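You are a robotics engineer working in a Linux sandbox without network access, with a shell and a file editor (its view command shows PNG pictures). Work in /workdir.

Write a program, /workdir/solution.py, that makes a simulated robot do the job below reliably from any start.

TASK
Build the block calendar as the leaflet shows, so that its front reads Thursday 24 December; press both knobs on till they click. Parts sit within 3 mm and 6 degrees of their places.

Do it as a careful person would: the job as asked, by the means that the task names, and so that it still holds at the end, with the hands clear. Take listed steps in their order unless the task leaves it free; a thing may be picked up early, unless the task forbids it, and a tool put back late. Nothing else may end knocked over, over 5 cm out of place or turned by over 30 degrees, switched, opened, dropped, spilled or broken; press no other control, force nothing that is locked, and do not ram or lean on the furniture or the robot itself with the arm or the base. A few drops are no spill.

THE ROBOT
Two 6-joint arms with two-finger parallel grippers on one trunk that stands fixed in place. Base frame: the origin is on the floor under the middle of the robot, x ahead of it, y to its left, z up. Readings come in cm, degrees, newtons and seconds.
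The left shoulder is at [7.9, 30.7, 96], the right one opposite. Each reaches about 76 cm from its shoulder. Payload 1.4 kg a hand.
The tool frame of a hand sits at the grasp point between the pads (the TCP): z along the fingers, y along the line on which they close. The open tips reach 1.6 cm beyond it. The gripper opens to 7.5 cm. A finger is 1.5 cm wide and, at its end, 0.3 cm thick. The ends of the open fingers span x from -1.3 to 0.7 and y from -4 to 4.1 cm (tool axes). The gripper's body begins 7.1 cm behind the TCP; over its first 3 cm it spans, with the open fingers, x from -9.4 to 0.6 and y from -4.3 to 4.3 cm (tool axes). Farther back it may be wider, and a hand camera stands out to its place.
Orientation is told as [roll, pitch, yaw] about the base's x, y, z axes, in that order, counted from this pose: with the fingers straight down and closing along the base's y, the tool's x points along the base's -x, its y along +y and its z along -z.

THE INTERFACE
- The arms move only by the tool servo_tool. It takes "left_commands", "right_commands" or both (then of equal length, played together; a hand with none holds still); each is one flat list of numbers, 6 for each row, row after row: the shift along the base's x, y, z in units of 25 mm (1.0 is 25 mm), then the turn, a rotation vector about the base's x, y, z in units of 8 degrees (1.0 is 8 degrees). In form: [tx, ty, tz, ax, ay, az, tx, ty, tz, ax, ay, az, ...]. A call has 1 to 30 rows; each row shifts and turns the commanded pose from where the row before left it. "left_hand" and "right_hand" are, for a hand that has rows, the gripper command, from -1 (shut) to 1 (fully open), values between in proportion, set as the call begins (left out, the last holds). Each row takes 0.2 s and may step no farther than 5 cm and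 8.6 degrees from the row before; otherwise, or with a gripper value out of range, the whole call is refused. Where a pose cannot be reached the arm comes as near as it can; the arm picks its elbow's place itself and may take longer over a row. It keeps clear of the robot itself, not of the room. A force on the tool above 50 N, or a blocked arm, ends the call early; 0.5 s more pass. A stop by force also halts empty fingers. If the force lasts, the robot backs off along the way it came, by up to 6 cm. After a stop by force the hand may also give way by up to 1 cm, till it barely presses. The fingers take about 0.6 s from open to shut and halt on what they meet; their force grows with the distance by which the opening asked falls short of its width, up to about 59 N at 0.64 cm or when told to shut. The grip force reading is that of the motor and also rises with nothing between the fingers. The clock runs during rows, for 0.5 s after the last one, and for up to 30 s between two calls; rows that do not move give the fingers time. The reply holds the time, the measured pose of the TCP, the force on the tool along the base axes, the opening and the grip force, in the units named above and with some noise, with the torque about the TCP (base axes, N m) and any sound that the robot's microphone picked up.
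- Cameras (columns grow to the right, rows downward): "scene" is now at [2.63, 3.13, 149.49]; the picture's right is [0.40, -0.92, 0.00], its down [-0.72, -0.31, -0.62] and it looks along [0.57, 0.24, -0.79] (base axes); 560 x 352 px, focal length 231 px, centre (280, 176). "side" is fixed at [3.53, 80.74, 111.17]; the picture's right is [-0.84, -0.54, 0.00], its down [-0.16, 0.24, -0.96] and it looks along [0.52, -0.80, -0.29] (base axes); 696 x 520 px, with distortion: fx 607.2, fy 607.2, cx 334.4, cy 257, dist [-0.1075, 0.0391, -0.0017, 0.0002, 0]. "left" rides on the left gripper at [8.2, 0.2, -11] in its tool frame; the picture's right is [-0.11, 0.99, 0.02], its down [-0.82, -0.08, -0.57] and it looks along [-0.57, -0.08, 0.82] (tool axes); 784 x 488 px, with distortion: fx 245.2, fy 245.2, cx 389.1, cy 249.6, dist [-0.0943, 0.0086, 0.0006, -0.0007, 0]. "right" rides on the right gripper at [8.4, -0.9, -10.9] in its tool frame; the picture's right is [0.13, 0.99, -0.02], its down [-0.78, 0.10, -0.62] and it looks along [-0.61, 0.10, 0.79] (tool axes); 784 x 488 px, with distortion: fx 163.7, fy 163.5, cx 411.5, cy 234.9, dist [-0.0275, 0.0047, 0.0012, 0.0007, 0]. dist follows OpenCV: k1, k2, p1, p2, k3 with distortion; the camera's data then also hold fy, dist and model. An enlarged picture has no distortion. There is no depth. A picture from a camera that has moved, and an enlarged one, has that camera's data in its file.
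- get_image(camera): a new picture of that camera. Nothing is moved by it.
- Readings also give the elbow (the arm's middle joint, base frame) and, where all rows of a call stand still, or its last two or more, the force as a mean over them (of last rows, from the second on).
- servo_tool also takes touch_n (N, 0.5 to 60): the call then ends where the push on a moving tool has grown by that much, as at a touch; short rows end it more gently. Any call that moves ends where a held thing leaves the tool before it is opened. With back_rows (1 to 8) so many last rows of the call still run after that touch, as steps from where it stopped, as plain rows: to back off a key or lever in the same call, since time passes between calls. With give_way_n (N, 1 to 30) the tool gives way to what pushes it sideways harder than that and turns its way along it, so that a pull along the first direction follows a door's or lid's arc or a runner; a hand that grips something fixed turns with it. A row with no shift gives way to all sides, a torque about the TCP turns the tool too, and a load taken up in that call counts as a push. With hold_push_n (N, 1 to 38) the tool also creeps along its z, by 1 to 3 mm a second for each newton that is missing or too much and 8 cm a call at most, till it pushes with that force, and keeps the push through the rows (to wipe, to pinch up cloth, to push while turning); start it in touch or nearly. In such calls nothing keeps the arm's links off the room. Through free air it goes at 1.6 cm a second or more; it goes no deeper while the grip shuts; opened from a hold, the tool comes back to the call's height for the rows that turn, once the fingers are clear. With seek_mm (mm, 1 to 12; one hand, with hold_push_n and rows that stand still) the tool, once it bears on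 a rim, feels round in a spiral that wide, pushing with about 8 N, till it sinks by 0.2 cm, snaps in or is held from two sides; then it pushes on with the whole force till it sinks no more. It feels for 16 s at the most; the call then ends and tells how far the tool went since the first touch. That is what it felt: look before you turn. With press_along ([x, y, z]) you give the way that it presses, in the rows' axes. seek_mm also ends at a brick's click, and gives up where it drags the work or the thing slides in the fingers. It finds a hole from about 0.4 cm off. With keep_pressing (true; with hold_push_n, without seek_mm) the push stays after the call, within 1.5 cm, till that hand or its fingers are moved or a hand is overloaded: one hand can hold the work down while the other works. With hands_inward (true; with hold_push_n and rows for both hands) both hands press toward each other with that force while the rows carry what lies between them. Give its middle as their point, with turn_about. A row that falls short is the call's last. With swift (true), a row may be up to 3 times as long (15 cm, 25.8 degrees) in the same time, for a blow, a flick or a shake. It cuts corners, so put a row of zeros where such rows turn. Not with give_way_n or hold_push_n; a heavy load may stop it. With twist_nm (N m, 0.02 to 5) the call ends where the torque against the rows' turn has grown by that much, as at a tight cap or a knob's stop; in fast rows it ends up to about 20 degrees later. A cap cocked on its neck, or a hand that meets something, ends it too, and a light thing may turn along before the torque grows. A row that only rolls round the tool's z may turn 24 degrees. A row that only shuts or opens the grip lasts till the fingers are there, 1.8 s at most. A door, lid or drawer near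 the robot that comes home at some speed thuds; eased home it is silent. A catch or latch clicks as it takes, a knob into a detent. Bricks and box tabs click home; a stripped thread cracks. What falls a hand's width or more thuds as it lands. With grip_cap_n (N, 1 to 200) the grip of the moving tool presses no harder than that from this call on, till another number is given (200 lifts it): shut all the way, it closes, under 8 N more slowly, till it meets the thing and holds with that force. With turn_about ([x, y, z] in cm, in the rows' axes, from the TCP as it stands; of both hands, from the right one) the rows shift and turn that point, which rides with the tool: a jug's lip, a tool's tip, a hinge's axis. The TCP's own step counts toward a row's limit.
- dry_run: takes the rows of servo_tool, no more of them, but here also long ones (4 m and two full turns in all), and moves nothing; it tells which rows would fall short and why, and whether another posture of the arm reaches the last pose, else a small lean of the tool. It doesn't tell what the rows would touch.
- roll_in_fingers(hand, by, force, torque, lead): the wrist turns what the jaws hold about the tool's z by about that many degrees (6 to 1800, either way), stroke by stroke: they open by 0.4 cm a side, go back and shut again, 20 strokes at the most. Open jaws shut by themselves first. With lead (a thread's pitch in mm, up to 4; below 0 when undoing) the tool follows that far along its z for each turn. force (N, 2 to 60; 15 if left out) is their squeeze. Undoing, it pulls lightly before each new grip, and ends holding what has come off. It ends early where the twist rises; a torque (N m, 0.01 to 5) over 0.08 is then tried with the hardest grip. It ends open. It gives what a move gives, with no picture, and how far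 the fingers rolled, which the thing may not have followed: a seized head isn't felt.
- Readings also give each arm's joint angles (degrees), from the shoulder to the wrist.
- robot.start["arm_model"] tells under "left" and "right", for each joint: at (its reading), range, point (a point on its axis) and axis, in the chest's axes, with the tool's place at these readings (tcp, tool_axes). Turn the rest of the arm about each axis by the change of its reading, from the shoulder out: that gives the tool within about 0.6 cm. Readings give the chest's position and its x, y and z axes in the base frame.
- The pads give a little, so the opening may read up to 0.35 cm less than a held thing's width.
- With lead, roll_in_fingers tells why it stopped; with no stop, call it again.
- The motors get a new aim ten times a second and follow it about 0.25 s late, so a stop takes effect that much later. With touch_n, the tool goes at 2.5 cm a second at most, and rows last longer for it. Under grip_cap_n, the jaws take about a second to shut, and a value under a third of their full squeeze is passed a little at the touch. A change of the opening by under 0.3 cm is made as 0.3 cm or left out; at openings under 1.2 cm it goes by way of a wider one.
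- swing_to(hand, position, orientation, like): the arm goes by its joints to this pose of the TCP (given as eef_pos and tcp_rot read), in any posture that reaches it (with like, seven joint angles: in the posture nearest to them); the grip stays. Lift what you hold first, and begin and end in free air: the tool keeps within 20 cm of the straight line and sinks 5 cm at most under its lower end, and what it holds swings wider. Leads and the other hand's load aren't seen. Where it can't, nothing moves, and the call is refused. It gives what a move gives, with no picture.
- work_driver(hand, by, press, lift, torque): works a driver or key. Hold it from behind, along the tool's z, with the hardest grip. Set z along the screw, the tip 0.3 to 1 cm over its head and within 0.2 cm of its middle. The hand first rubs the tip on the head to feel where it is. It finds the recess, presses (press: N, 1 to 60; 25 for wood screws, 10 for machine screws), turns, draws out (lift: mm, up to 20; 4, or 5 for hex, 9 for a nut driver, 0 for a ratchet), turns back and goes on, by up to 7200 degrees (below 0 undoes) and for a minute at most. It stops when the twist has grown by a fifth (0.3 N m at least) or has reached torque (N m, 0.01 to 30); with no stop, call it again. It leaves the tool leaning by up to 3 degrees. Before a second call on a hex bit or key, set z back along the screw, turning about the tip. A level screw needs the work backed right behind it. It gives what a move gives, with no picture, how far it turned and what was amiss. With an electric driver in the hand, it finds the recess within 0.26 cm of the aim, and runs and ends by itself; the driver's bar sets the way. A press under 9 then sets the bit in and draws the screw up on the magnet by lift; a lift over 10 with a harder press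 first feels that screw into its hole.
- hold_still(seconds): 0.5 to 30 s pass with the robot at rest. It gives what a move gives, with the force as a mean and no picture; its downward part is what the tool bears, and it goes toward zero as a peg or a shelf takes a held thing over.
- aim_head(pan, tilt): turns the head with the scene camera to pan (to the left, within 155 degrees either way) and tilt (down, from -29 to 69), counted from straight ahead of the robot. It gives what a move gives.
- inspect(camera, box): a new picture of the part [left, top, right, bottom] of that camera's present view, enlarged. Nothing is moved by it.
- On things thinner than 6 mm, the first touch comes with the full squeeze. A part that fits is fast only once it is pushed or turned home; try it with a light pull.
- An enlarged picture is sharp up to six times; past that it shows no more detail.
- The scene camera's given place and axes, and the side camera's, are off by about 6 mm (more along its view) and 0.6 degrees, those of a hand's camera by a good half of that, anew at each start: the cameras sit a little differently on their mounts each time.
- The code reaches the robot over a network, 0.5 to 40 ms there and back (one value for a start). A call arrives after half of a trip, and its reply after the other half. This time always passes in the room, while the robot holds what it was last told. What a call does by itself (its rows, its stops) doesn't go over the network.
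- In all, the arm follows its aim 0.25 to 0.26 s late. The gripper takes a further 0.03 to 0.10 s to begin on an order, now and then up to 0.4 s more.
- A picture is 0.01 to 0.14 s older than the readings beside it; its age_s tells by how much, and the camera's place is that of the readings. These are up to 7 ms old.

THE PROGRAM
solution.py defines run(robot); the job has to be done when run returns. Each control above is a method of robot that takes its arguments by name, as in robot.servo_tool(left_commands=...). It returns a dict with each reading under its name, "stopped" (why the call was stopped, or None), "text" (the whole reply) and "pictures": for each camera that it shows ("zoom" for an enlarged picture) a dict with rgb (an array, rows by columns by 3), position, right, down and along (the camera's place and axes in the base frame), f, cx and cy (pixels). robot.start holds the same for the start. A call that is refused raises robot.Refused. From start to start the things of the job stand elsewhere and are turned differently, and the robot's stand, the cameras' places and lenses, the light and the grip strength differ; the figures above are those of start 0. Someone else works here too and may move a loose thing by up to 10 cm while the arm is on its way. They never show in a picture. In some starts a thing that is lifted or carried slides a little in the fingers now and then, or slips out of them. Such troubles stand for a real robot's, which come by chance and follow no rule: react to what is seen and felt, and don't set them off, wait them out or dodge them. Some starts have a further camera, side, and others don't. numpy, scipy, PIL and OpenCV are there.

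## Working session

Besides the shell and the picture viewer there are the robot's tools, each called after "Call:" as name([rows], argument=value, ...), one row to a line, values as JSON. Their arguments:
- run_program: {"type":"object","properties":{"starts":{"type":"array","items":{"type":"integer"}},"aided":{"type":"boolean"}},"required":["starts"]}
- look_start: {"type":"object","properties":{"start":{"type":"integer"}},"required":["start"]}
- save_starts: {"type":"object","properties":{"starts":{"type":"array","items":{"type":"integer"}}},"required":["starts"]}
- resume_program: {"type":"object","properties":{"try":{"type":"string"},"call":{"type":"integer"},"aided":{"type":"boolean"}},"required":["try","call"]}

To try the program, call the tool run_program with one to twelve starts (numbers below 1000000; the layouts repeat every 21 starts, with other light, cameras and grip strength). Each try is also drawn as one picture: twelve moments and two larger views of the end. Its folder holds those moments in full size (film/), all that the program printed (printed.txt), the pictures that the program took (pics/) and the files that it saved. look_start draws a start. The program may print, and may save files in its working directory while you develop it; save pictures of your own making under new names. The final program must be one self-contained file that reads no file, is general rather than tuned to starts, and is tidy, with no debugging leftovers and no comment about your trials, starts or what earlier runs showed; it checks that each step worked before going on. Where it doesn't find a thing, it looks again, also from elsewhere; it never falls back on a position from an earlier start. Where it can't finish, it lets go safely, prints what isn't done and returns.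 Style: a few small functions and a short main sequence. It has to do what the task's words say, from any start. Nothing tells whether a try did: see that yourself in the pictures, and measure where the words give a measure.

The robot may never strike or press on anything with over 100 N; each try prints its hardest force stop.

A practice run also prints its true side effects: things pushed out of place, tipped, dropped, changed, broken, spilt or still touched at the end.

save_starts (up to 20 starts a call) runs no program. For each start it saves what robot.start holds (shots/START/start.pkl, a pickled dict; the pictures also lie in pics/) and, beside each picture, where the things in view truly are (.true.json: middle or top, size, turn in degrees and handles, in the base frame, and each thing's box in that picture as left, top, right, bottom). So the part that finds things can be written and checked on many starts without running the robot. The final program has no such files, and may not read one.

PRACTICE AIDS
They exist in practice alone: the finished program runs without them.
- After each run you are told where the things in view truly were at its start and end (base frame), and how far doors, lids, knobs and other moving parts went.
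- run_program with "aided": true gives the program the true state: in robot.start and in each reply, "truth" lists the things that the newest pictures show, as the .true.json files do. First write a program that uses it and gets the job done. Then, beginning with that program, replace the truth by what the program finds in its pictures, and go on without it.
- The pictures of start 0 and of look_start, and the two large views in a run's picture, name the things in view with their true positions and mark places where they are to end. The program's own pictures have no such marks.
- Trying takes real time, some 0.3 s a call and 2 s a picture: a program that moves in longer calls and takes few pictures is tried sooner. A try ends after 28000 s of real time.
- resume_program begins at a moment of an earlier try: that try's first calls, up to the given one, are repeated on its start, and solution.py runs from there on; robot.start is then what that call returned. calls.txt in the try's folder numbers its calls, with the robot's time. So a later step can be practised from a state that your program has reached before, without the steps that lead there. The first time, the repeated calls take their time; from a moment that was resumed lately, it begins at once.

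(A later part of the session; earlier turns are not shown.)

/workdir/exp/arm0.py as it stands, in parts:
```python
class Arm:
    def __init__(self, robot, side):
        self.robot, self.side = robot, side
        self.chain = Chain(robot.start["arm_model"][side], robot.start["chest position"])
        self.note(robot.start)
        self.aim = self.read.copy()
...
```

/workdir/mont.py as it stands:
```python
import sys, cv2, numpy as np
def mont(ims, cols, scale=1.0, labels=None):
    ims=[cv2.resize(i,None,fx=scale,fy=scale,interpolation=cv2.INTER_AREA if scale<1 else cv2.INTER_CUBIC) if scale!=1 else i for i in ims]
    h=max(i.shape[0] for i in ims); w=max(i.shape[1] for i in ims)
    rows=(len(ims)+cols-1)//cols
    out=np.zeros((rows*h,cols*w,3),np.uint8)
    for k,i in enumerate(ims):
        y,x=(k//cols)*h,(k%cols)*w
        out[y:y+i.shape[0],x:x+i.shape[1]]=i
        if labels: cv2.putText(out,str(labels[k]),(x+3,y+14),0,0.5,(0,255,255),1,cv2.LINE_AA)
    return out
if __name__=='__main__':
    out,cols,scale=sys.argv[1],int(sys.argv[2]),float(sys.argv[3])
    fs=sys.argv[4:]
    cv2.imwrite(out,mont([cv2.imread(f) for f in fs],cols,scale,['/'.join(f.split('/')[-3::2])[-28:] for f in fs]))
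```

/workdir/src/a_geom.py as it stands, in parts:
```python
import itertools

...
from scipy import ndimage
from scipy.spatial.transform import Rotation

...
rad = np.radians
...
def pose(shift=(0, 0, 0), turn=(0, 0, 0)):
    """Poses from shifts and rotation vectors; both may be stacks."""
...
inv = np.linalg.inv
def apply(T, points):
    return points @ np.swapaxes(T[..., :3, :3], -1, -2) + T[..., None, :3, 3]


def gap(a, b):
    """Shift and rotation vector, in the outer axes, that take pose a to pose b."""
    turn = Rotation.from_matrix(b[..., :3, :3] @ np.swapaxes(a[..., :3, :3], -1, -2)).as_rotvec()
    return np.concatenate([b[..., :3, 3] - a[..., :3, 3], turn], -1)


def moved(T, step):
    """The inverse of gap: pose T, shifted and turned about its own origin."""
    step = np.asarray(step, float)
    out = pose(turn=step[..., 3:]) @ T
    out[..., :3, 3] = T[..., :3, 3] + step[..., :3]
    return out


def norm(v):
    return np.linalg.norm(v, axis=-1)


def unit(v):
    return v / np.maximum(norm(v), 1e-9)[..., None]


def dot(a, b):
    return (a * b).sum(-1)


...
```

View /workdir/tmp/b.png

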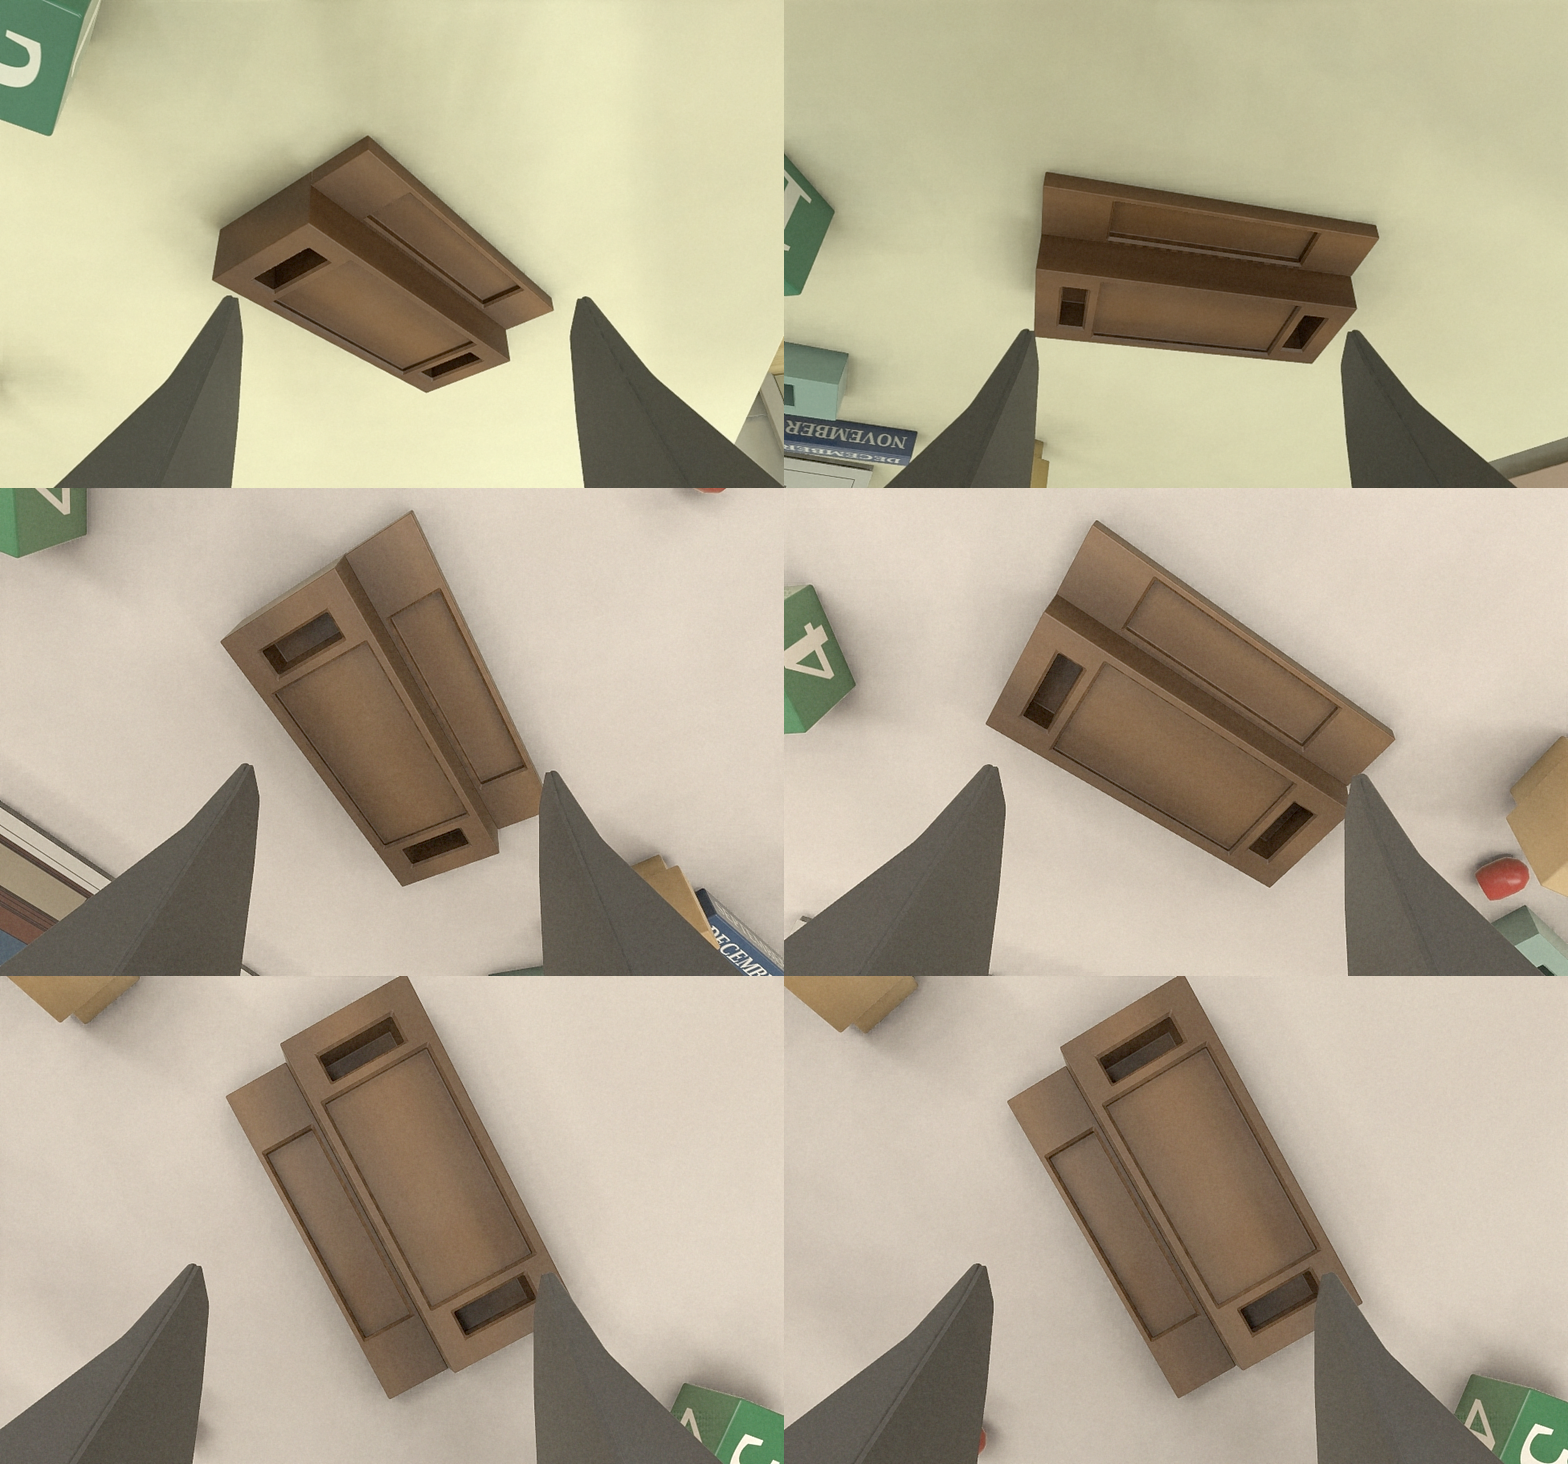

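View /workdir/tmp/a.png

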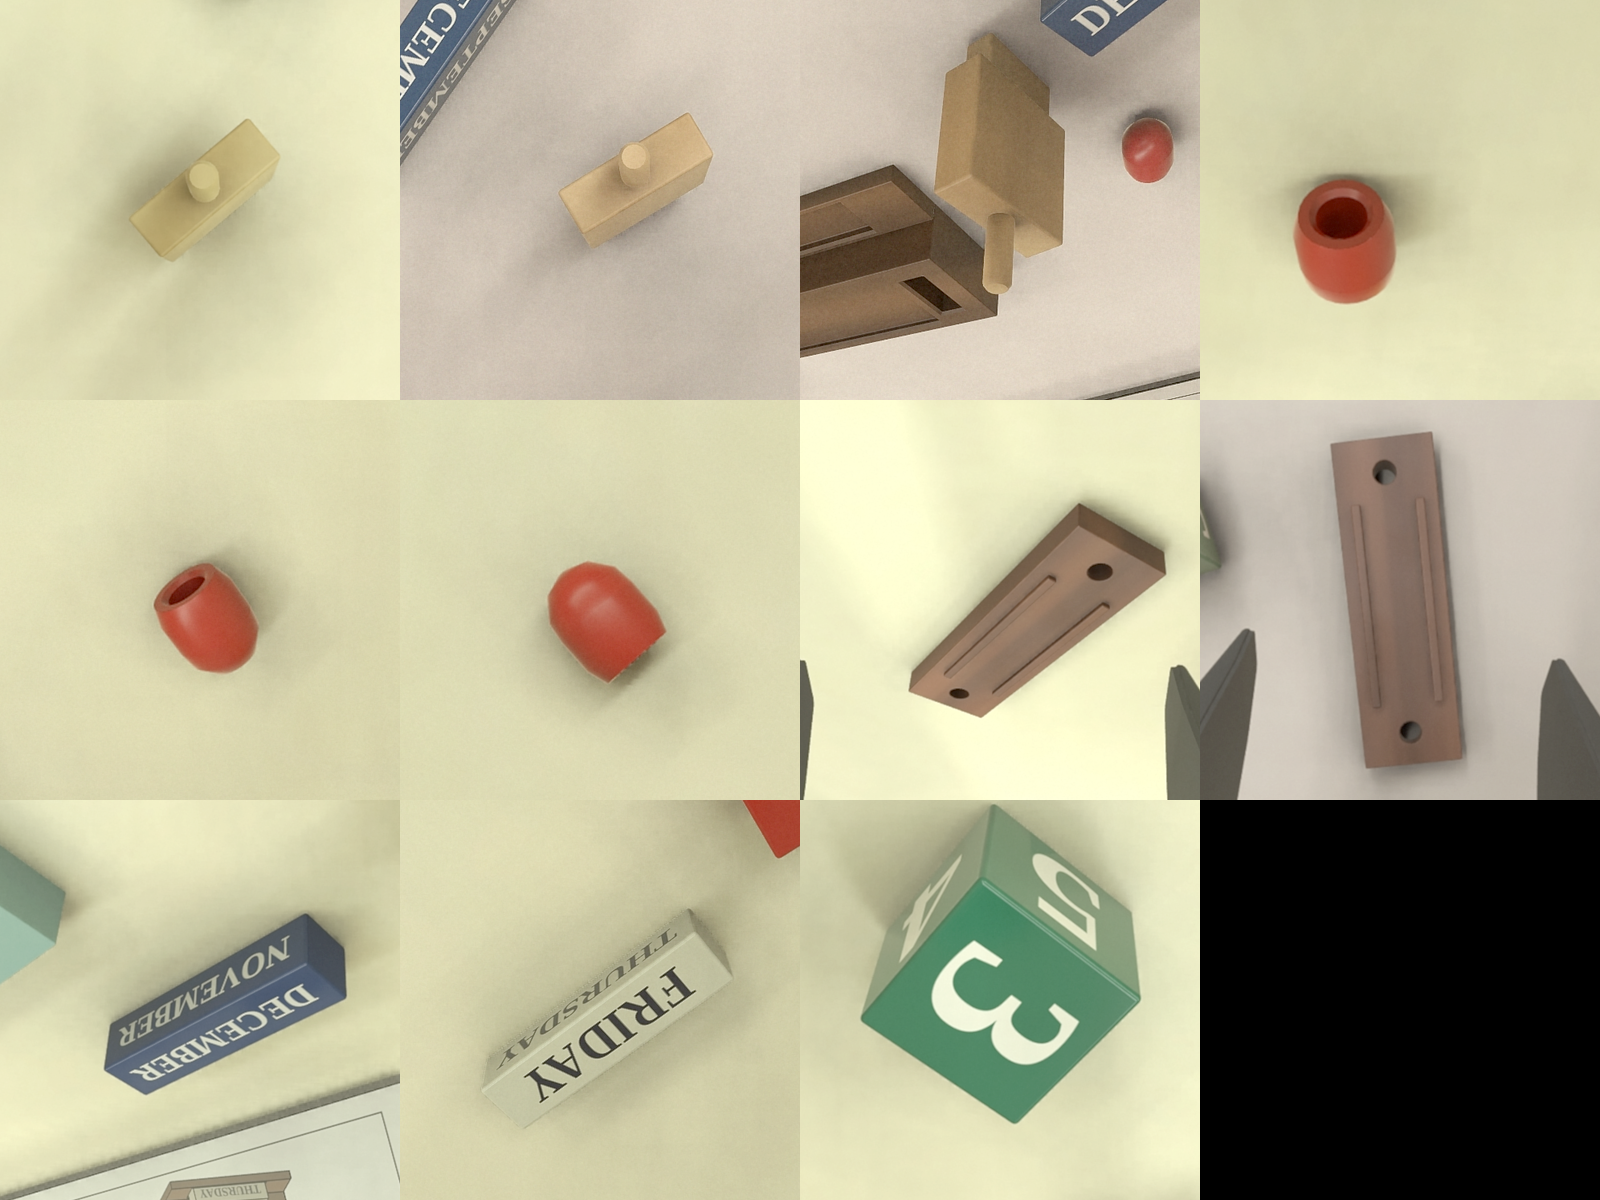

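```bash
cd /workdir
cat > src/c_shapes.py <<'E'
# ---------------------------------------------------------------- shapes

class Solid:
    """The convex hull of some points."""

    def __init__(self, corners):
        self.corners = np.asarray(corners, float)
        planes = np.unique(ConvexHull(self.corners).equations.round(6), axis=0)
        self.normals, self.offsets = planes[:, :3], planes[:, 3]

    def distance(self, points):
        return (points @ self.normals.T + self.offsets).max(-1)

    def hides(self, points, eye, margin):
        """Whether the solid, grown by the margin, lies between each point and the eye."""
        start = points @ self.normals.T + self.offsets - margin
        rate = (eye - points) @ self.normals.T + 1e-12
        enter = np.where(rate < 0, -start / rate, 0).max(-1)
        leave = np.where(rate > 0, -start / rate, 1).min(-1)
        return enter < leave


def box(x, y, z):
    """Each side is a range, or a length that lies evenly about zero."""
    return Solid(list(itertools.product(*[(-s / 2, s / 2) if np.isscalar(s) else s for s in (x, y, z)])))


def circle(count):
    turns = np.arange(count) * 2 * np.pi / count
    return np.stack([np.cos(turns), np.sin(turns), 0 * turns], -1)


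def dotted(a, b, spacing):
    count = max(int(norm(b - a) / spacing), 1)
    return a + (np.arange(count)[:, None] + 0.5) / count * (b - a)


class Shape:
    """A part at its nominal size: the room that it takes and the edges that a camera sees of it."""

    def __init__(self, boxes=(), bevel=0.0, lathe=None):
        self.bevel = bevel
        self.lathe = None if lathe is None else np.array(lathe)
        self.solids = list(boxes)
        if lathe is not None:
            self.solids.append(Solid(np.concatenate([r * circle(12) + z * Z for r, z in lathe])))
        self.corners = np.concatenate([solid.corners for solid in self.solids])
        self.size = np.ptp(self.corners, axis=0)
        self.spacing = 0.1 + self.size.max() / 70
        self.edges = np.concatenate([np.zeros((0, 4, 3))] + [self.box_edges(solid) for solid in boxes])
        self.marks = np.zeros((0, 3, 3))
        self.inked = np.zeros(0)

    def distance(self, points):
        return np.min([solid.distance(points) for solid in self.solids], axis=0)

    def box_edges(self, solid):
        """Points on the box's free edges, each with the edge's direction and its two faces' normals."""
        found = []
        for a, b in itertools.combinations(solid.corners, 2):
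            if np.count_nonzero(a - b) == 1:
                first, second = np.diag(np.sign(a - solid.corners.mean(0)))[a == b]
                points = dotted(a, b, self.spacing)
                beside = [self.distance(points + side * (first - second)) for side in (-0.02, 0.02)]
                found += [(p, unit(b - a), first, second) for p in points[np.min(beside, axis=0) > 0]]
        return np.array(found)

    def mark(self, points, tangents, normal, inked=0):
        """Adds a line on a face. For print, inked tells to which side of it the face gets brighter."""
        self.marks = np.concatenate([self.marks, np.stack(np.broadcast_arrays(points, tangents, normal), 1)])
        self.inked = np.append(self.inked, np.full(len(points), inked))

    def hole(self, middle, radius, normal):
        self.mark(middle + radius * circle(16), np.cross(Z, circle(16)), normal)

    def pocket(self, middle, length, width):
        corners = middle + np.array([(-1, -1, 0), (1, -1, 0), (1, 1, 0), (-1, 1, 0)]) * (length / 2, width / 2, 0)
        for a, b in zip(corners, np.roll(corners, 1, 0)):
            self.mark(dotted(a, b, self.spacing), unit(b - a), Z)

    def lathe_outline(self, eye):
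        """Points and directions of the turned body's outline."""
        rings = np.concatenate([r * circle(72) + z * Z for r, z in self.lathe])
        sight = unit(rings.mean(0) - eye)
        across = unit(np.cross(sight, (0.1, 0.2, 1)))
        flat = (rings - eye) @ np.stack([across, np.cross(sight, across)], 1) / ((rings - eye) @ sight)[:, None]
        loop = ConvexHull(flat).vertices
        loop = np.append(loop, loop[0])
        way = np.append(0, np.cumsum(norm(np.diff(flat[loop], axis=0))))
        at = (np.arange(60) + 0.5) / 60 * way[-1]
        step = np.searchsorted(way, at) - 1
        a, b = rings[loop[step]], rings[loop[step + 1]]
        return a + ((at - way[step]) / np.diff(way)[step])[:, None] * (b - a), unit(b - a)

    def lines(self, eye):
        """What faces the eye: points, their lines' directions, their signs if printed, and their weights."""
        points, tangents, first, second = np.swapaxes(self.edges, 0, 1)
        sight = unit(eye - points)
        facing = np.stack([dot(sight, first), dot(sight, second)])
        crease = facing.min(0) > 0
        out = unit(np.cross(tangents, sight))
        out = np.where(crease[:, None], unit(first + second), out * np.sign(dot(out, first + second))[:, None])
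        shown = (facing.max(0) > 0) & ~(crease & (facing.min(0) < 0.04)) & ~self.hides(points, eye, -0.01)
        points = points + self.bevel * (out - first - second)
        sets = [(points[shown], tangents[shown], 0, np.where(crease[shown], 0.5, 1.0))]
        points, tangents, normals = np.swapaxes(self.marks, 0, 1)
        shown = (dot(unit(eye - points), normals) > 0.3) & ~self.hides(points, eye, -0.01)
        sets.append((points[shown], tangents[shown], self.inked[shown], np.where(self.inked[shown], 0.7, 0.4)))
        if self.lathe is not None:
            points, tangents = self.lathe_outline(eye)
            shown = ~self.hides(points, eye, -0.02)
            sets.append((points[shown], tangents[shown], 0, 0.8))
        sets = [(p, t, sign * np.ones(len(p)), weight * np.ones(len(p))) for p, t, sign, weight in sets]
        return [np.concatenate(column) for column in zip(*sets)]

    def hides(self, points, eye, margin):
        return np.any([solid.hides(points, eye, margin) for solid in self.solids], axis=0)


E
sed -i 's/^from scipy.spatial.transform import Rotation/from scipy.spatial import ConvexHull\nfrom scipy.spatial.transform import Rotation/' src/a_geom.py
cat > exp/models0.py <<'E'
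PAR=dict(pW=8.12,pH=2.6,pU=5.2,pS=0.75,mx=5.42,mw=1.3,ml=3.1,cl=8.8,cw=4.5,bl=8.75,bw=2.3,by=-2.62,
 tT=1.4,tW=4.2,tH=4.4,nT=1.0,nW=2.8,nH=1.4,pr=.35,pL=2.1,pc=.1,tb=.06,
 rL=13.64,rW=4.2,rH=1.2,gL=8.4,g0=1.15,g1=1.45,hx=5.42,hr=.45,hr2=.45,
 cb=.1,bL=8.44,bW=2.0,bb=.08,
 k0=.68,k1=.85,z1=.8,k2=.8,z2=1.4,k3=.45,z3=1.9,kH=2.07,kh=.38)
def make(name,P=PAR):
    globals().update(P)
    if 'plinth' in name:
        y0=pW/2-pU; top=pH/2
        s=Shape([box(14.04,(y0,pW/2),pH),box(14.04,(-pW/2,y0),(-top,pS-top))])
        ym=pW/2-pU/2
        for x in(-mx,mx): s.pocket((x,ym,top),mw,ml)
        s.pocket((0,ym,top),cl,cw); s.pocket((0,by,pS-top),bl,bw)
    elif 'post' in name:
        z0=-3.96; z1_=z0+nH; z2_=z1_+tH; z3_=z2_+pL
        s=Shape([box(tT,tW,(z1_,z2_)),box(nT,nW,(z0,z1_))],tb,[(pr,z2_-.5),(pr,z3_-pc),(pr-pc,z3_)])
    elif 'rail' in name:
        t=-.725+rH
        s=Shape([box(rL,rW,(-.725,t)),box(gL,(g0,g1),(t,.725)),box(gL,(-g1,-g0),(t,.725))])
        for x in(-hx,hx): s.hole((x,0,t),hr,Z); s.hole((x,0,-.725),hr2,-Z)
    elif 'cube' in name: s=Shape([box(4.2,4.2,4.2)],cb)
    elif 'bar' in name: s=Shape([box(bL,bW,bW)],bb)
    else:
        s=Shape(lathe=np.array([(k0,0),(k1,z1),(k2,z2),(k3,z3),(0.01,kH)])-(0,1.035)); s.hole((0,0,-1.035),kh,-Z)
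    return s
def true_pose(t):
    T=pose(t['centre'],rad(t['yaw'])*Z)
    if t['tilt']>45: T=T@(pose(turn=np.pi/2*Y) if 'knob' in t['name'] else pose(turn=-np.pi/2*X))
    return T
def draw(view,items,gamma=.7,k=1):
    im=(255*(view.rgb[...,::-1]/255)**gamma).astype(np.uint8); im=cv2.resize(im,None,fx=k,fy=k,interpolation=cv2.INTER_CUBIC)
    for shape,C,col in items:
        p=shape.lines(inv(C)[:3,3])[0]
        for u in (view.pixels(apply(C,p))+.5)*k-.5: cv2.circle(im,tuple(int(round(a*8)) for a in u),6,col,-1,cv2.LINE_AA,3)
    return im
E
cat > src/e_fit.py <<'E'
# ---------------------------------------------------------------- fitting a shape to a picture

DIRECTIONS = 12


def camera_pose(picture):
    axes = np.stack([picture[key] for key in ("right", "down", "along")], 1)
    return pose(picture["position"], Rotation.from_matrix(axes).as_rotvec())


def sample(image, pixels):
    """The image at pixel places of any array shape."""
    flat = np.float32(pixels).reshape(len(pixels), -1, 2)
    values = cv2.remap(image, flat, None, cv2.INTER_LINEAR, borderMode=cv2.BORDER_REPLICATE)
    return values.reshape(pixels.shape[:-1] + image.shape[2:])


class View:
    """An enlarged picture, which has no distortion, with its edges."""

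    def __init__(self, picture):
        self.rgb, self.f = picture["rgb"], picture["f"]
        self.centre = np.array([picture["cx"], picture["cy"]]) - 0.5
        self.size = np.array(self.rgb.shape[1::-1])
        self.smooth = cv2.GaussianBlur(np.float32(self.rgb), (0, 0), 0.8)

    def pixels(self, points):
        return self.f * points[..., :2] / np.maximum(points[..., 2:], 0.1) + self.centre

    def shows(self, points, border=4):
        pixels = self.pixels(points)
        return ((pixels > border) & (pixels < self.size - 1 - border)).all(-1)

    @functools.cached_property
    def edge_distance(self):
        """For each direction, how many pixels away the nearest edge across that direction is."""
        image = cv2.GaussianBlur(np.sqrt(self.smooth + 10), (0, 0), 1.0)
        dx, dy = (np.int16(100 * cv2.Sobel(image, cv2.CV_32F, *order)) for order in ((1, 0), (0, 1)))
        strength = np.hypot(dx, dy)
        grain = float(np.median(strength[::4, ::4].max(-1)))
        rows, columns = np.nonzero(cv2.Canny(dx, dy, max(2 * grain, 30), max(3 * grain, 50), L2gradient=True))
        at = rows, columns, strength[rows, columns].argmax(-1)
        direction = np.arctan2(dy[at], dx[at]) / np.pi
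        maps = []
        for k in range(DIRECTIONS):
            near = np.abs((direction - k / DIRECTIONS + 0.5) % 1 - 0.5) < 1.1 / DIRECTIONS
            blank = np.ones(self.rgb.shape[:2], np.uint8)
            blank[rows[near], columns[near]] = 0
            maps.append(cv2.distanceTransform(blank, cv2.DIST_L2, 3))
        return np.array(maps)


class Outline:
    """The lines of a shape that a view should show, at pose T in the camera's axes and in the shape's units."""

    def __init__(self, view, shape, T, hidden):
        self.view, self.T = view, T
        lines = shape.lines(inv(T)[:3, 3])
        points = apply(T, lines[0])
        shown = view.shows(points) & ~hidden(points)
        self.share = shown.mean()
        self.points, self.tangents, self.signs, self.weights = (column[shown] for column in lines)

    def project(self, T):
        """Pixel places, the directions across the lines, and how the places move with the pose."""
        points = apply(T, self.points)
        pixels = self.view.pixels(points)
        along = unit(self.view.pixels(apply(T, self.points + 0.01 * self.tangents)) - pixels)
        rates = (self.view.pixels(apply(moved(T, 1e-4 * np.eye(6)), self.points)) - pixels) / 1e-4
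        return pixels, along[:, ::-1] * (1, -1), rates

    def search(self, spread, count):
        """Poses within the spread (a covariance) at which the lines lie near edges of their direction."""
        chance = np.random.default_rng(0)
        pixels, across, rates = self.project(self.T)
        some = chance.permutation(len(pixels))[:140]
        root = np.linalg.cholesky(spread).T
        rates = np.float32(root @ rates[:, some].reshape(6, -1))
        sizes, axes = np.linalg.eigh(rates @ rates.T / len(some))
        sizes = np.sqrt(np.maximum(sizes, 1e-6))
        layer = np.round(np.arctan2(across[some, 1], across[some, 0]) / np.pi * DIRECTIONS).astype(int) % DIRECTIONS
        steps = np.vstack([np.zeros(6), 1.3 * chance.normal(size=(3000, 6))])
        for reach in np.geomspace(max(sizes.max() / 3, 3), 2.5, 2 + int(np.log2(1 + sizes.max() / 4))):
            at = np.clip(pixels[some] + 0.5 + (steps @ rates).reshape(len(steps), -1, 2), 0, self.view.size - 1)
            at = at.astype(np.int32)
            away = self.view.edge_distance[layer, at[..., 1], at[..., 0]]
            cost = np.minimum(away / reach, 1) @ self.weights[some] / self.weights[some].sum()
            ranked, best = steps[np.argsort(cost + 0.002 * dot(steps, steps))[:600]], []
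            while len(ranked) and len(best) < 24:
                best.append(ranked[0])
                ranked = ranked[norm((ranked - ranked[0]) @ axes * sizes) > 0.6 * reach]
            stray = chance.normal(size=(70, len(best), 6)) * np.minimum(0.35 * reach / sizes, 0.7) @ axes.T
            steps = np.vstack([best, (best + stray).reshape(-1, 6)])
        return moved(self.T, np.array(best[:count]) @ root)

    def offsets(self, pixels, across, reach):
        """How far across each line the best edge lies, and how clear it is (0 to 1)."""
        steps = np.arange(-reach - 1.5, reach + 1.6, 0.5)
        along = across[:, ::-1] * (1, -1) * np.where(self.signs, 0.3, 1)[:, None]
        line = pixels[:, None] + steps[:, None] * across[:, None]
        colours = np.mean([sample(self.view.smooth, line + k * along[:, None]) for k in (-3, -1.5, 0, 1.5, 3)], 0)
        slope = (colours[:, 2:] - colours[:, :-2]) / np.sqrt(colours.mean((1, 2), keepdims=True) + 10)
        slope = np.where(self.signs[:, None], np.maximum(self.signs[:, None] * slope.mean(-1), 0), norm(slope))
        before, here, after = slope[:, :-2], slope[:, 1:-1], slope[:, 2:]
        peaks = np.where((here >= before) & (here > after), here, 0)
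        best = np.arange(len(pixels)), (np.sqrt(peaks) * np.exp(-(steps[2:-2] / reach) ** 2)).argmax(1)
        bend = np.minimum(before[best] - 2 * here[best] + after[best], -1e-6)
        fraction = np.clip((before[best] - after[best]) / (2 * bend), -0.5, 0.5)
        return steps[2:-2][best[1]] + 0.5 * fraction, np.clip((peaks[best] - 0.08) / 0.25, 0, 1)

    def refine(self, T, prior, spread, reaches):
        """Draws the pose onto the edges. Gives it with the edges' information on it, their pull and the match."""
        stiffness = inv(spread)
        for reach in reaches:
            pixels, across, rates = self.project(T)
            offsets, clear = self.offsets(pixels, across, reach)
            rates, step = dot(rates, across).T, np.zeros(6)
            for _ in range(3):
                weights = 0.3 * self.weights ** 2 * clear / (1 + ((offsets - rates @ step) / (0.4 * reach)) ** 2) ** 2
                information = rates.T @ (weights[:, None] * rates)
                step = np.linalg.solve(information + stiffness, rates.T @ (weights * offsets) + stiffness @ gap(T, prior))
            T = moved(T, step)
        left = offsets - rates @ step
        self.hits = np.minimum(2 * clear, 1) * np.exp(-(left / 1.5) ** 2)
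        return Fit(np.average(self.hits, weights=self.weights), T, information, rates.T @ (weights * left), self.share)


Fit = collections.namedtuple("Fit", "match T information pull share")


def fit_shape(view, shape, prior, spread, hidden):
    """The best pose of the shape near the prior one, or None if too little of it is in view."""
    outline = Outline(view, shape, prior, hidden)
    if len(outline.points) < 15:
        return None
    fits = [outline.refine(T, prior, spread, (5, 3, 2.5)) for T in outline.search(spread, 4)]
    best = max(fits, key=lambda fit: fit.match)
    outline = Outline(view, shape, best.T, hidden)
    return outline.refine(best.T, prior, spread, (4, 3, 2, 2)) if len(outline.points) >= 15 else None


E
sed -i 's/^import itertools/import collections\nimport functools\nimport itertools/' src/a_geom.py
cat > exp/t1.py <<'E'
for f in 'src/a_geom.py src/b_kin.py src/c_shapes.py src/e_fit.py exp/arm0.py exp/models0.py'.split(): exec(open(f).read())
from mont import mont
SC={6:13.1/14.04,18:13.58/14.04}
def finger_hidden(view):
    g=view.smooth; m=((g.max(-1)<75)&(np.ptp(g,axis=-1)<.22*g.max(-1)+2)).astype(np.uint8)
    m=cv2.morphologyEx(m,cv2.MORPH_OPEN,np.ones((5,5))); n,l=cv2.connectedComponents(m); m=np.isin(l,[i for i in np.unique(l[-3]) if i]).astype(np.uint8)
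    m=cv2.dilate(m,np.ones((13,13))).astype(np.float32)
    return lambda p: sample(m,view.pixels(p))>.5
def load():
    out=[]
    for s in (6,18):
        d=pickle.load(open(f'runs/007_start{s}/survey.pkl','rb'))
        for i,h in enumerate(d['hand']): h['s']=s; h['i']=i; out.append(h)
    return out
if __name__=='__main__':
    H=load(); res=[]
    for h in H:
        v=View(h['zoom']); cam=camera_pose(h['zoom']); sh=make(h['t']['name']); s=SC[h['s']]
        best=None
        for flip in ((0,1,2,3) if 'knob' in h['t']['name'] else (0,)):
            T=moved(true_pose(h['t']),[0,0,0,0,0,flip*np.pi/2]); C=inv(cam)@T; C[:3,3]/=s
            t0=time.time(); f=fit_shape(v,sh,C,np.diag([.9,.9,.9,.05,.05,.05])**2,finger_hidden(v))
            if f and (best is None or f.match>best[0].match): best=f,T,flip
        f,T,flip=best
        C2=f.T.copy(); C2[:3,3]*=s; tool=T@inv(C2)@inv(cam)@h['read']; g=gap(h['read'],tool)
        if 'plinth' in h['t']['name'] or 'rail' in h['t']['name']: print(h['s'],h['side'][0],h['t']['name'][-4:],f'{f.match:.2f} {time.time()-t0:.2f}',g[:3],np.degrees(g[3:]),np.degrees(h['q']).round())
        res.append((f,flip))
    print([(h['t']['name'][-4:],round(float(f.match),2),fl) for h,(f,fl) in zip(H,res) if h['t']['name'][-4:] not in('inth','rail')])
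    pickle.dump([f.T for f,_ in res],open('tmp/fits.pkl','wb'))
E
python3 exp/t1.py
```

```text
6 l inth 0.78 0.17 [ 0.83  0.64 -0.04] [-0.97  3.06  1.17] [ 10.  26. 104.  50.  90.  51.]
6 l inth 0.77 0.16 [ 1.08  0.23 -0.02] [-0.91  3.23  1.35] [ 12.  23. 101.  57.  90.  25.]
6 l inth 0.80 0.15 [-0.52  1.22 -0.84] [0.4  0.28 1.05] [  40.   14.  129.   31.  124. -101.]
6 l inth 0.78 0.15 [ 0.12  0.46 -0.82] [0.36 2.24 1.01] [ 37.  43.  86.  70. 121. -56.]
6 l inth 0.80 0.14 [-0.49  1.22 -0.84] [0.37 0.31 0.99] [  40.   14.  131.   29.  124. -104.]
6 l rail 0.81 0.15 [-0.24  0.6  -0.79] [1.8  0.59 1.14] [ 51.  40.  86.  33.  79. -23.]
6 l rail 0.89 0.15 [-0.6   0.51 -0.59] [1.79 0.76 0.67] [ 46.  45.  71.  49.  70. -53.]
6 r inth 0.87 0.15 [-0.26 -1.04 -0.82] [-1.59  0.91 -1.63] [ 53.  53.  58.  46.  82. -18.]
6 r inth 0.85 0.16 [-0.29 -0.69 -1.02] [-0.94  0.38 -1.38] [ 63.  59.  46.  54. 103.  32.]
6 r inth 0.85 0.15 [-0.47 -0.96 -0.9 ] [-1.77  1.   -1.32] [ 51.  58.  51.  50.  79. -26.]
6 r inth 0.87 0.15 [-0.29 -1.01 -0.92] [-1.55  1.07 -1.47] [ 53.  53.  59.  44.  82. -16.]
6 r inth 0.83 0.15 [-0.41 -0.74 -0.39] [-1.64  2.2  -1.37] [ 62.  60.  45.  52. 102.  28.]
6 r rail 0.91 0.15 [ 0.53 -0.29  0.06] [ 1.5   1.72 -1.73] [ 23.  20. 108.  53.  90. 104.]
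6 r rail 0.91 0.15 [ 0.65 -0.14 -0.03] [ 1.02  2.01 -1.84] [ 23.  20. 109.  52.  90. 112.]
18 l inth 0.80 0.15 [ 0.8  -0.3   0.09] [-0.88  0.46  4.23] [26. 50. 63. 68. 90. 67.]
18 l inth 0.79 0.16 [ 0.75 -0.6   0.2 ] [-1.13  0.75  4.19] [28. 50. 58. 74. 90. 42.]
18 l inth 0.82 0.15 [-1.07  0.08 -0.43] [-3.49 -2.42  3.69] [ 50.  44.  82.  55. 124. -90.]
18 l inth 0.78 0.14 [-0.65 -0.1  -0.45] [-2.69 -0.36  3.7 ] [ 50.  43.  84.  53. 124. -92.]
18 l inth 0.85 0.15 [-0.51 -0.86 -0.17] [-1.64 -2.49  3.99] [29. 47. 58. 74. 90. -7.]
18 r inth 0.81 0.14 [ 0.88 -0.54 -0.29] [-1.82  2.95 -0.38] [ 54.  60.  44.  68. 113.  70.]
18 r inth 0.65 0.14 [-0.05 -0.55  0.02] [-3.33  3.46  0.91] [ 34.  46.  73.  45.  73. -44.]
18 r inth 0.80 0.15 [-0.74 -0.21 -0.85] [-1.4   2.62  0.09] [ 32.  65.  37.  71.  66. -73.]
18 r inth 0.81 0.15 [ 0.81 -0.54 -0.41] [-1.94  2.85 -0.45] [ 54.  63.  42.  69. 113.  71.]
18 r inth 0.81 0.15 [-0.79 -0.23 -0.89] [-1.48  2.75  0.12] [ 32.  66.  36.  72.  66. -74.]
18 r rail 0.88 0.14 [ 0.32  0.3  -0.84] [-0.84  1.21 -0.5 ] [-6. 70. 37. 74. 56. 85.]
18 r rail 0.87 0.14 [-0.75  0.38 -0.55] [ 0.25  1.95 -0.85] [ -0.  64.  41.  74.  64. -84.]
[('cube', 0.94, 0), ('cube', 0.89, 0), (' bar', 0.97, 0), (' bar', 0.97, 0), ('post', 0.75, 0), ('post', 0.86, 0), ('knob', 0.69, 1), ('knob', 0.57, 1), ('knob', 0.69, 1), ('knob', 0.74, 1), ('cube', 0.98, 0), ('cube', 0.86, 0), ('cube', 0.87, 0), ('cube', 0.98, 0), (' bar', 0.86, 0), (' bar', 0.88, 0), ('post', 0.77, 0), ('post', 0.85, 0), ('knob', 0.62, 1), ('knob', 0.64, 1), ('knob', 0.74, 1), ('knob', 0.68, 1), ('cube', 0.95, 0), ('cube', 0.9, 0), ('cube', 0.87, 0), ('cube', 0.83, 0), (' bar', 0.95, 0), (' bar', 0.93, 0), (' bar', 0.95, 0), (' bar', 0.93, 0), ('post', 0.86, 0), ('post', 0.88, 0), ('post', 0.77, 0), ('post',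 0.76, 0), ('knob', 0.72, 0), ('knob', 0.7, 0), ('knob', 0.78, 0), ('knob', 0.7, 0), ('cube', 0.23, 0), ('cube', 0.21, 0), (' bar', 0.89, 0), (' bar', 0.87, 0), ('post', 0.8, 0), ('post', 0.74, 0), ('post', 0.72, 0), ('knob', 0.66, 0), ('knob', 0.61, 0)]
```

```bash
cd /workdir; cat > exp/t2.py <<'E'
__name__='x'; exec(open('exp/t1.py').read())
H=load(); Ts=pickle.load(open('tmp/fits.pkl','rb'))
groups={'plinth':'pW pH pU pS mx mw ml cl cw bl bw by','post':'tT tH nT nW nH pr pL pc tb','rail':'rW rH gL g0 g1 hx hr','cube':'cb','bar':'bW bb','knob':'k0 z1 k2 z2 k3 z3 kH kh'}
P=dict(PAR)
for name,keys in groups.items():
    keys=keys.split(); idx=[i for i,h in enumerate(H) if name in h['t']['name'] and not(h['s']==18 and h['i'] in(26,27))]
    V={i:View(H[i]['zoom']) for i in idx}; hid={i:finger_hidden(V[i]) for i in idx}
    for reach in (8,7,6,5,4,4,3,3,2.5,2,2):
        sh=make(name,P); alt=[make(name,{**P,k:P[k]+1e-5}) for k in keys]
        A=np.eye(len(keys))*30; b=np.zeros(len(keys)); ms=[]
        for i in idx:
            o=Outline(V[i],sh,Ts[i],hid[i]); f=o.refine(Ts[i],Ts[i],np.eye(6)*1,(reach,reach)); Ts[i]=f.T; ms.append(f.match)
            o=Outline(V[i],sh,Ts[i],hid[i]); px,ac,rt=o.project(Ts[i]); off,cl_=o.offsets(px,ac,reach)
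            os_=[Outline(V[i],a,Ts[i],hid[i]) for a in alt]
            if any(len(x.points)!=len(o.points) for x in os_): continue
            Jp=np.stack([dot(V[i].pixels(apply(Ts[i],x.points))-px,ac)/1e-5 for x in os_],1); Jp[np.abs(Jp)>300]=0; J=dot(rt,ac).T
            w=o.weights**2*cl_/(1+(off/(.4*reach))**2)**2
            N=inv(J.T@(w[:,None]*J)+1e-3*np.eye(6)); B=Jp.T@(w[:,None]*J)
            A+=Jp.T@(w[:,None]*Jp)-B@N@B.T; b+=Jp.T@(w*off)-B@N@(J.T@(w*off))
        d=np.linalg.solve(A,b)
        for k,x in zip(keys,d): P[k]+=1.3*x
    print(name,len(idx),np.round(np.percentile(ms,[0,50,100]),2),{k:round(float(P[k]),3) for k in keys})
pickle.dump((P,Ts),open('tmp/fits2.pkl','wb'))
ims=[]
for n,js in(('plinth',[9,11]),('post',[7,8]),('knob',[1,7])):
    for j in js:
        i=[i for i,h in enumerate(H) if n in h['t']['name']][j]; v=View(H[i]['zoom']); k={'plinth':2,'post':1.8,'knob':3.5}[n]
        im=draw(v,[(make(n,P),Ts[i],(0,255,0))],k=k); c=(v.pixels(Ts[i][:3,3])*k)
        ims.append(cv2.getRectSubPix(im,(760,480),tuple(c)))
cv2.imwrite('tmp/a.png',mont(ims,2))
E
rm -f tmp/*.png; python3 exp/t2.py
```

```text
plinth 20 [0.83 0.94 0.96] {'pW': 8.109, 'pH': 2.552, 'pU': 5.3, 'pS': 0.747, 'mx': 5.431, 'mw': 1.28, 'ml': 3.243, 'cl': 8.927, 'cw': 4.676, 'bl': 8.823, 'bw': 2.222, 'by': -2.731}
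post 11 [0.85 0.9  0.96] {'tT': 1.404, 'tH': 4.308, 'nT': 1.006, 'nW': 2.997, 'nH': 1.41, 'pr': 0.395, 'pL': 2.238, 'pc': 0.169, 'tb': 0.114}
rail 6 [0.82 0.91 0.95] {'rW': 4.186, 'rH': 1.181, 'gL': 8.389, 'g0': 1.124, 'g1': 1.436, 'hx': 5.432, 'hr': 0.476}
cube 10 [0.84 0.89 0.99] {'cb': 0.116}
bar 10 [0.79 0.94 0.99] {'bW': 1.979, 'bb': 0.098}
knob 14 [0.79 0.94 0.96] {'k0': 0.72, 'z1': 0.461, 'k2': 0.821, 'z2': 1.492, 'k3': 0.494, 'z3': 1.928, 'kH': 2.116, 'kh': 0.454}
```

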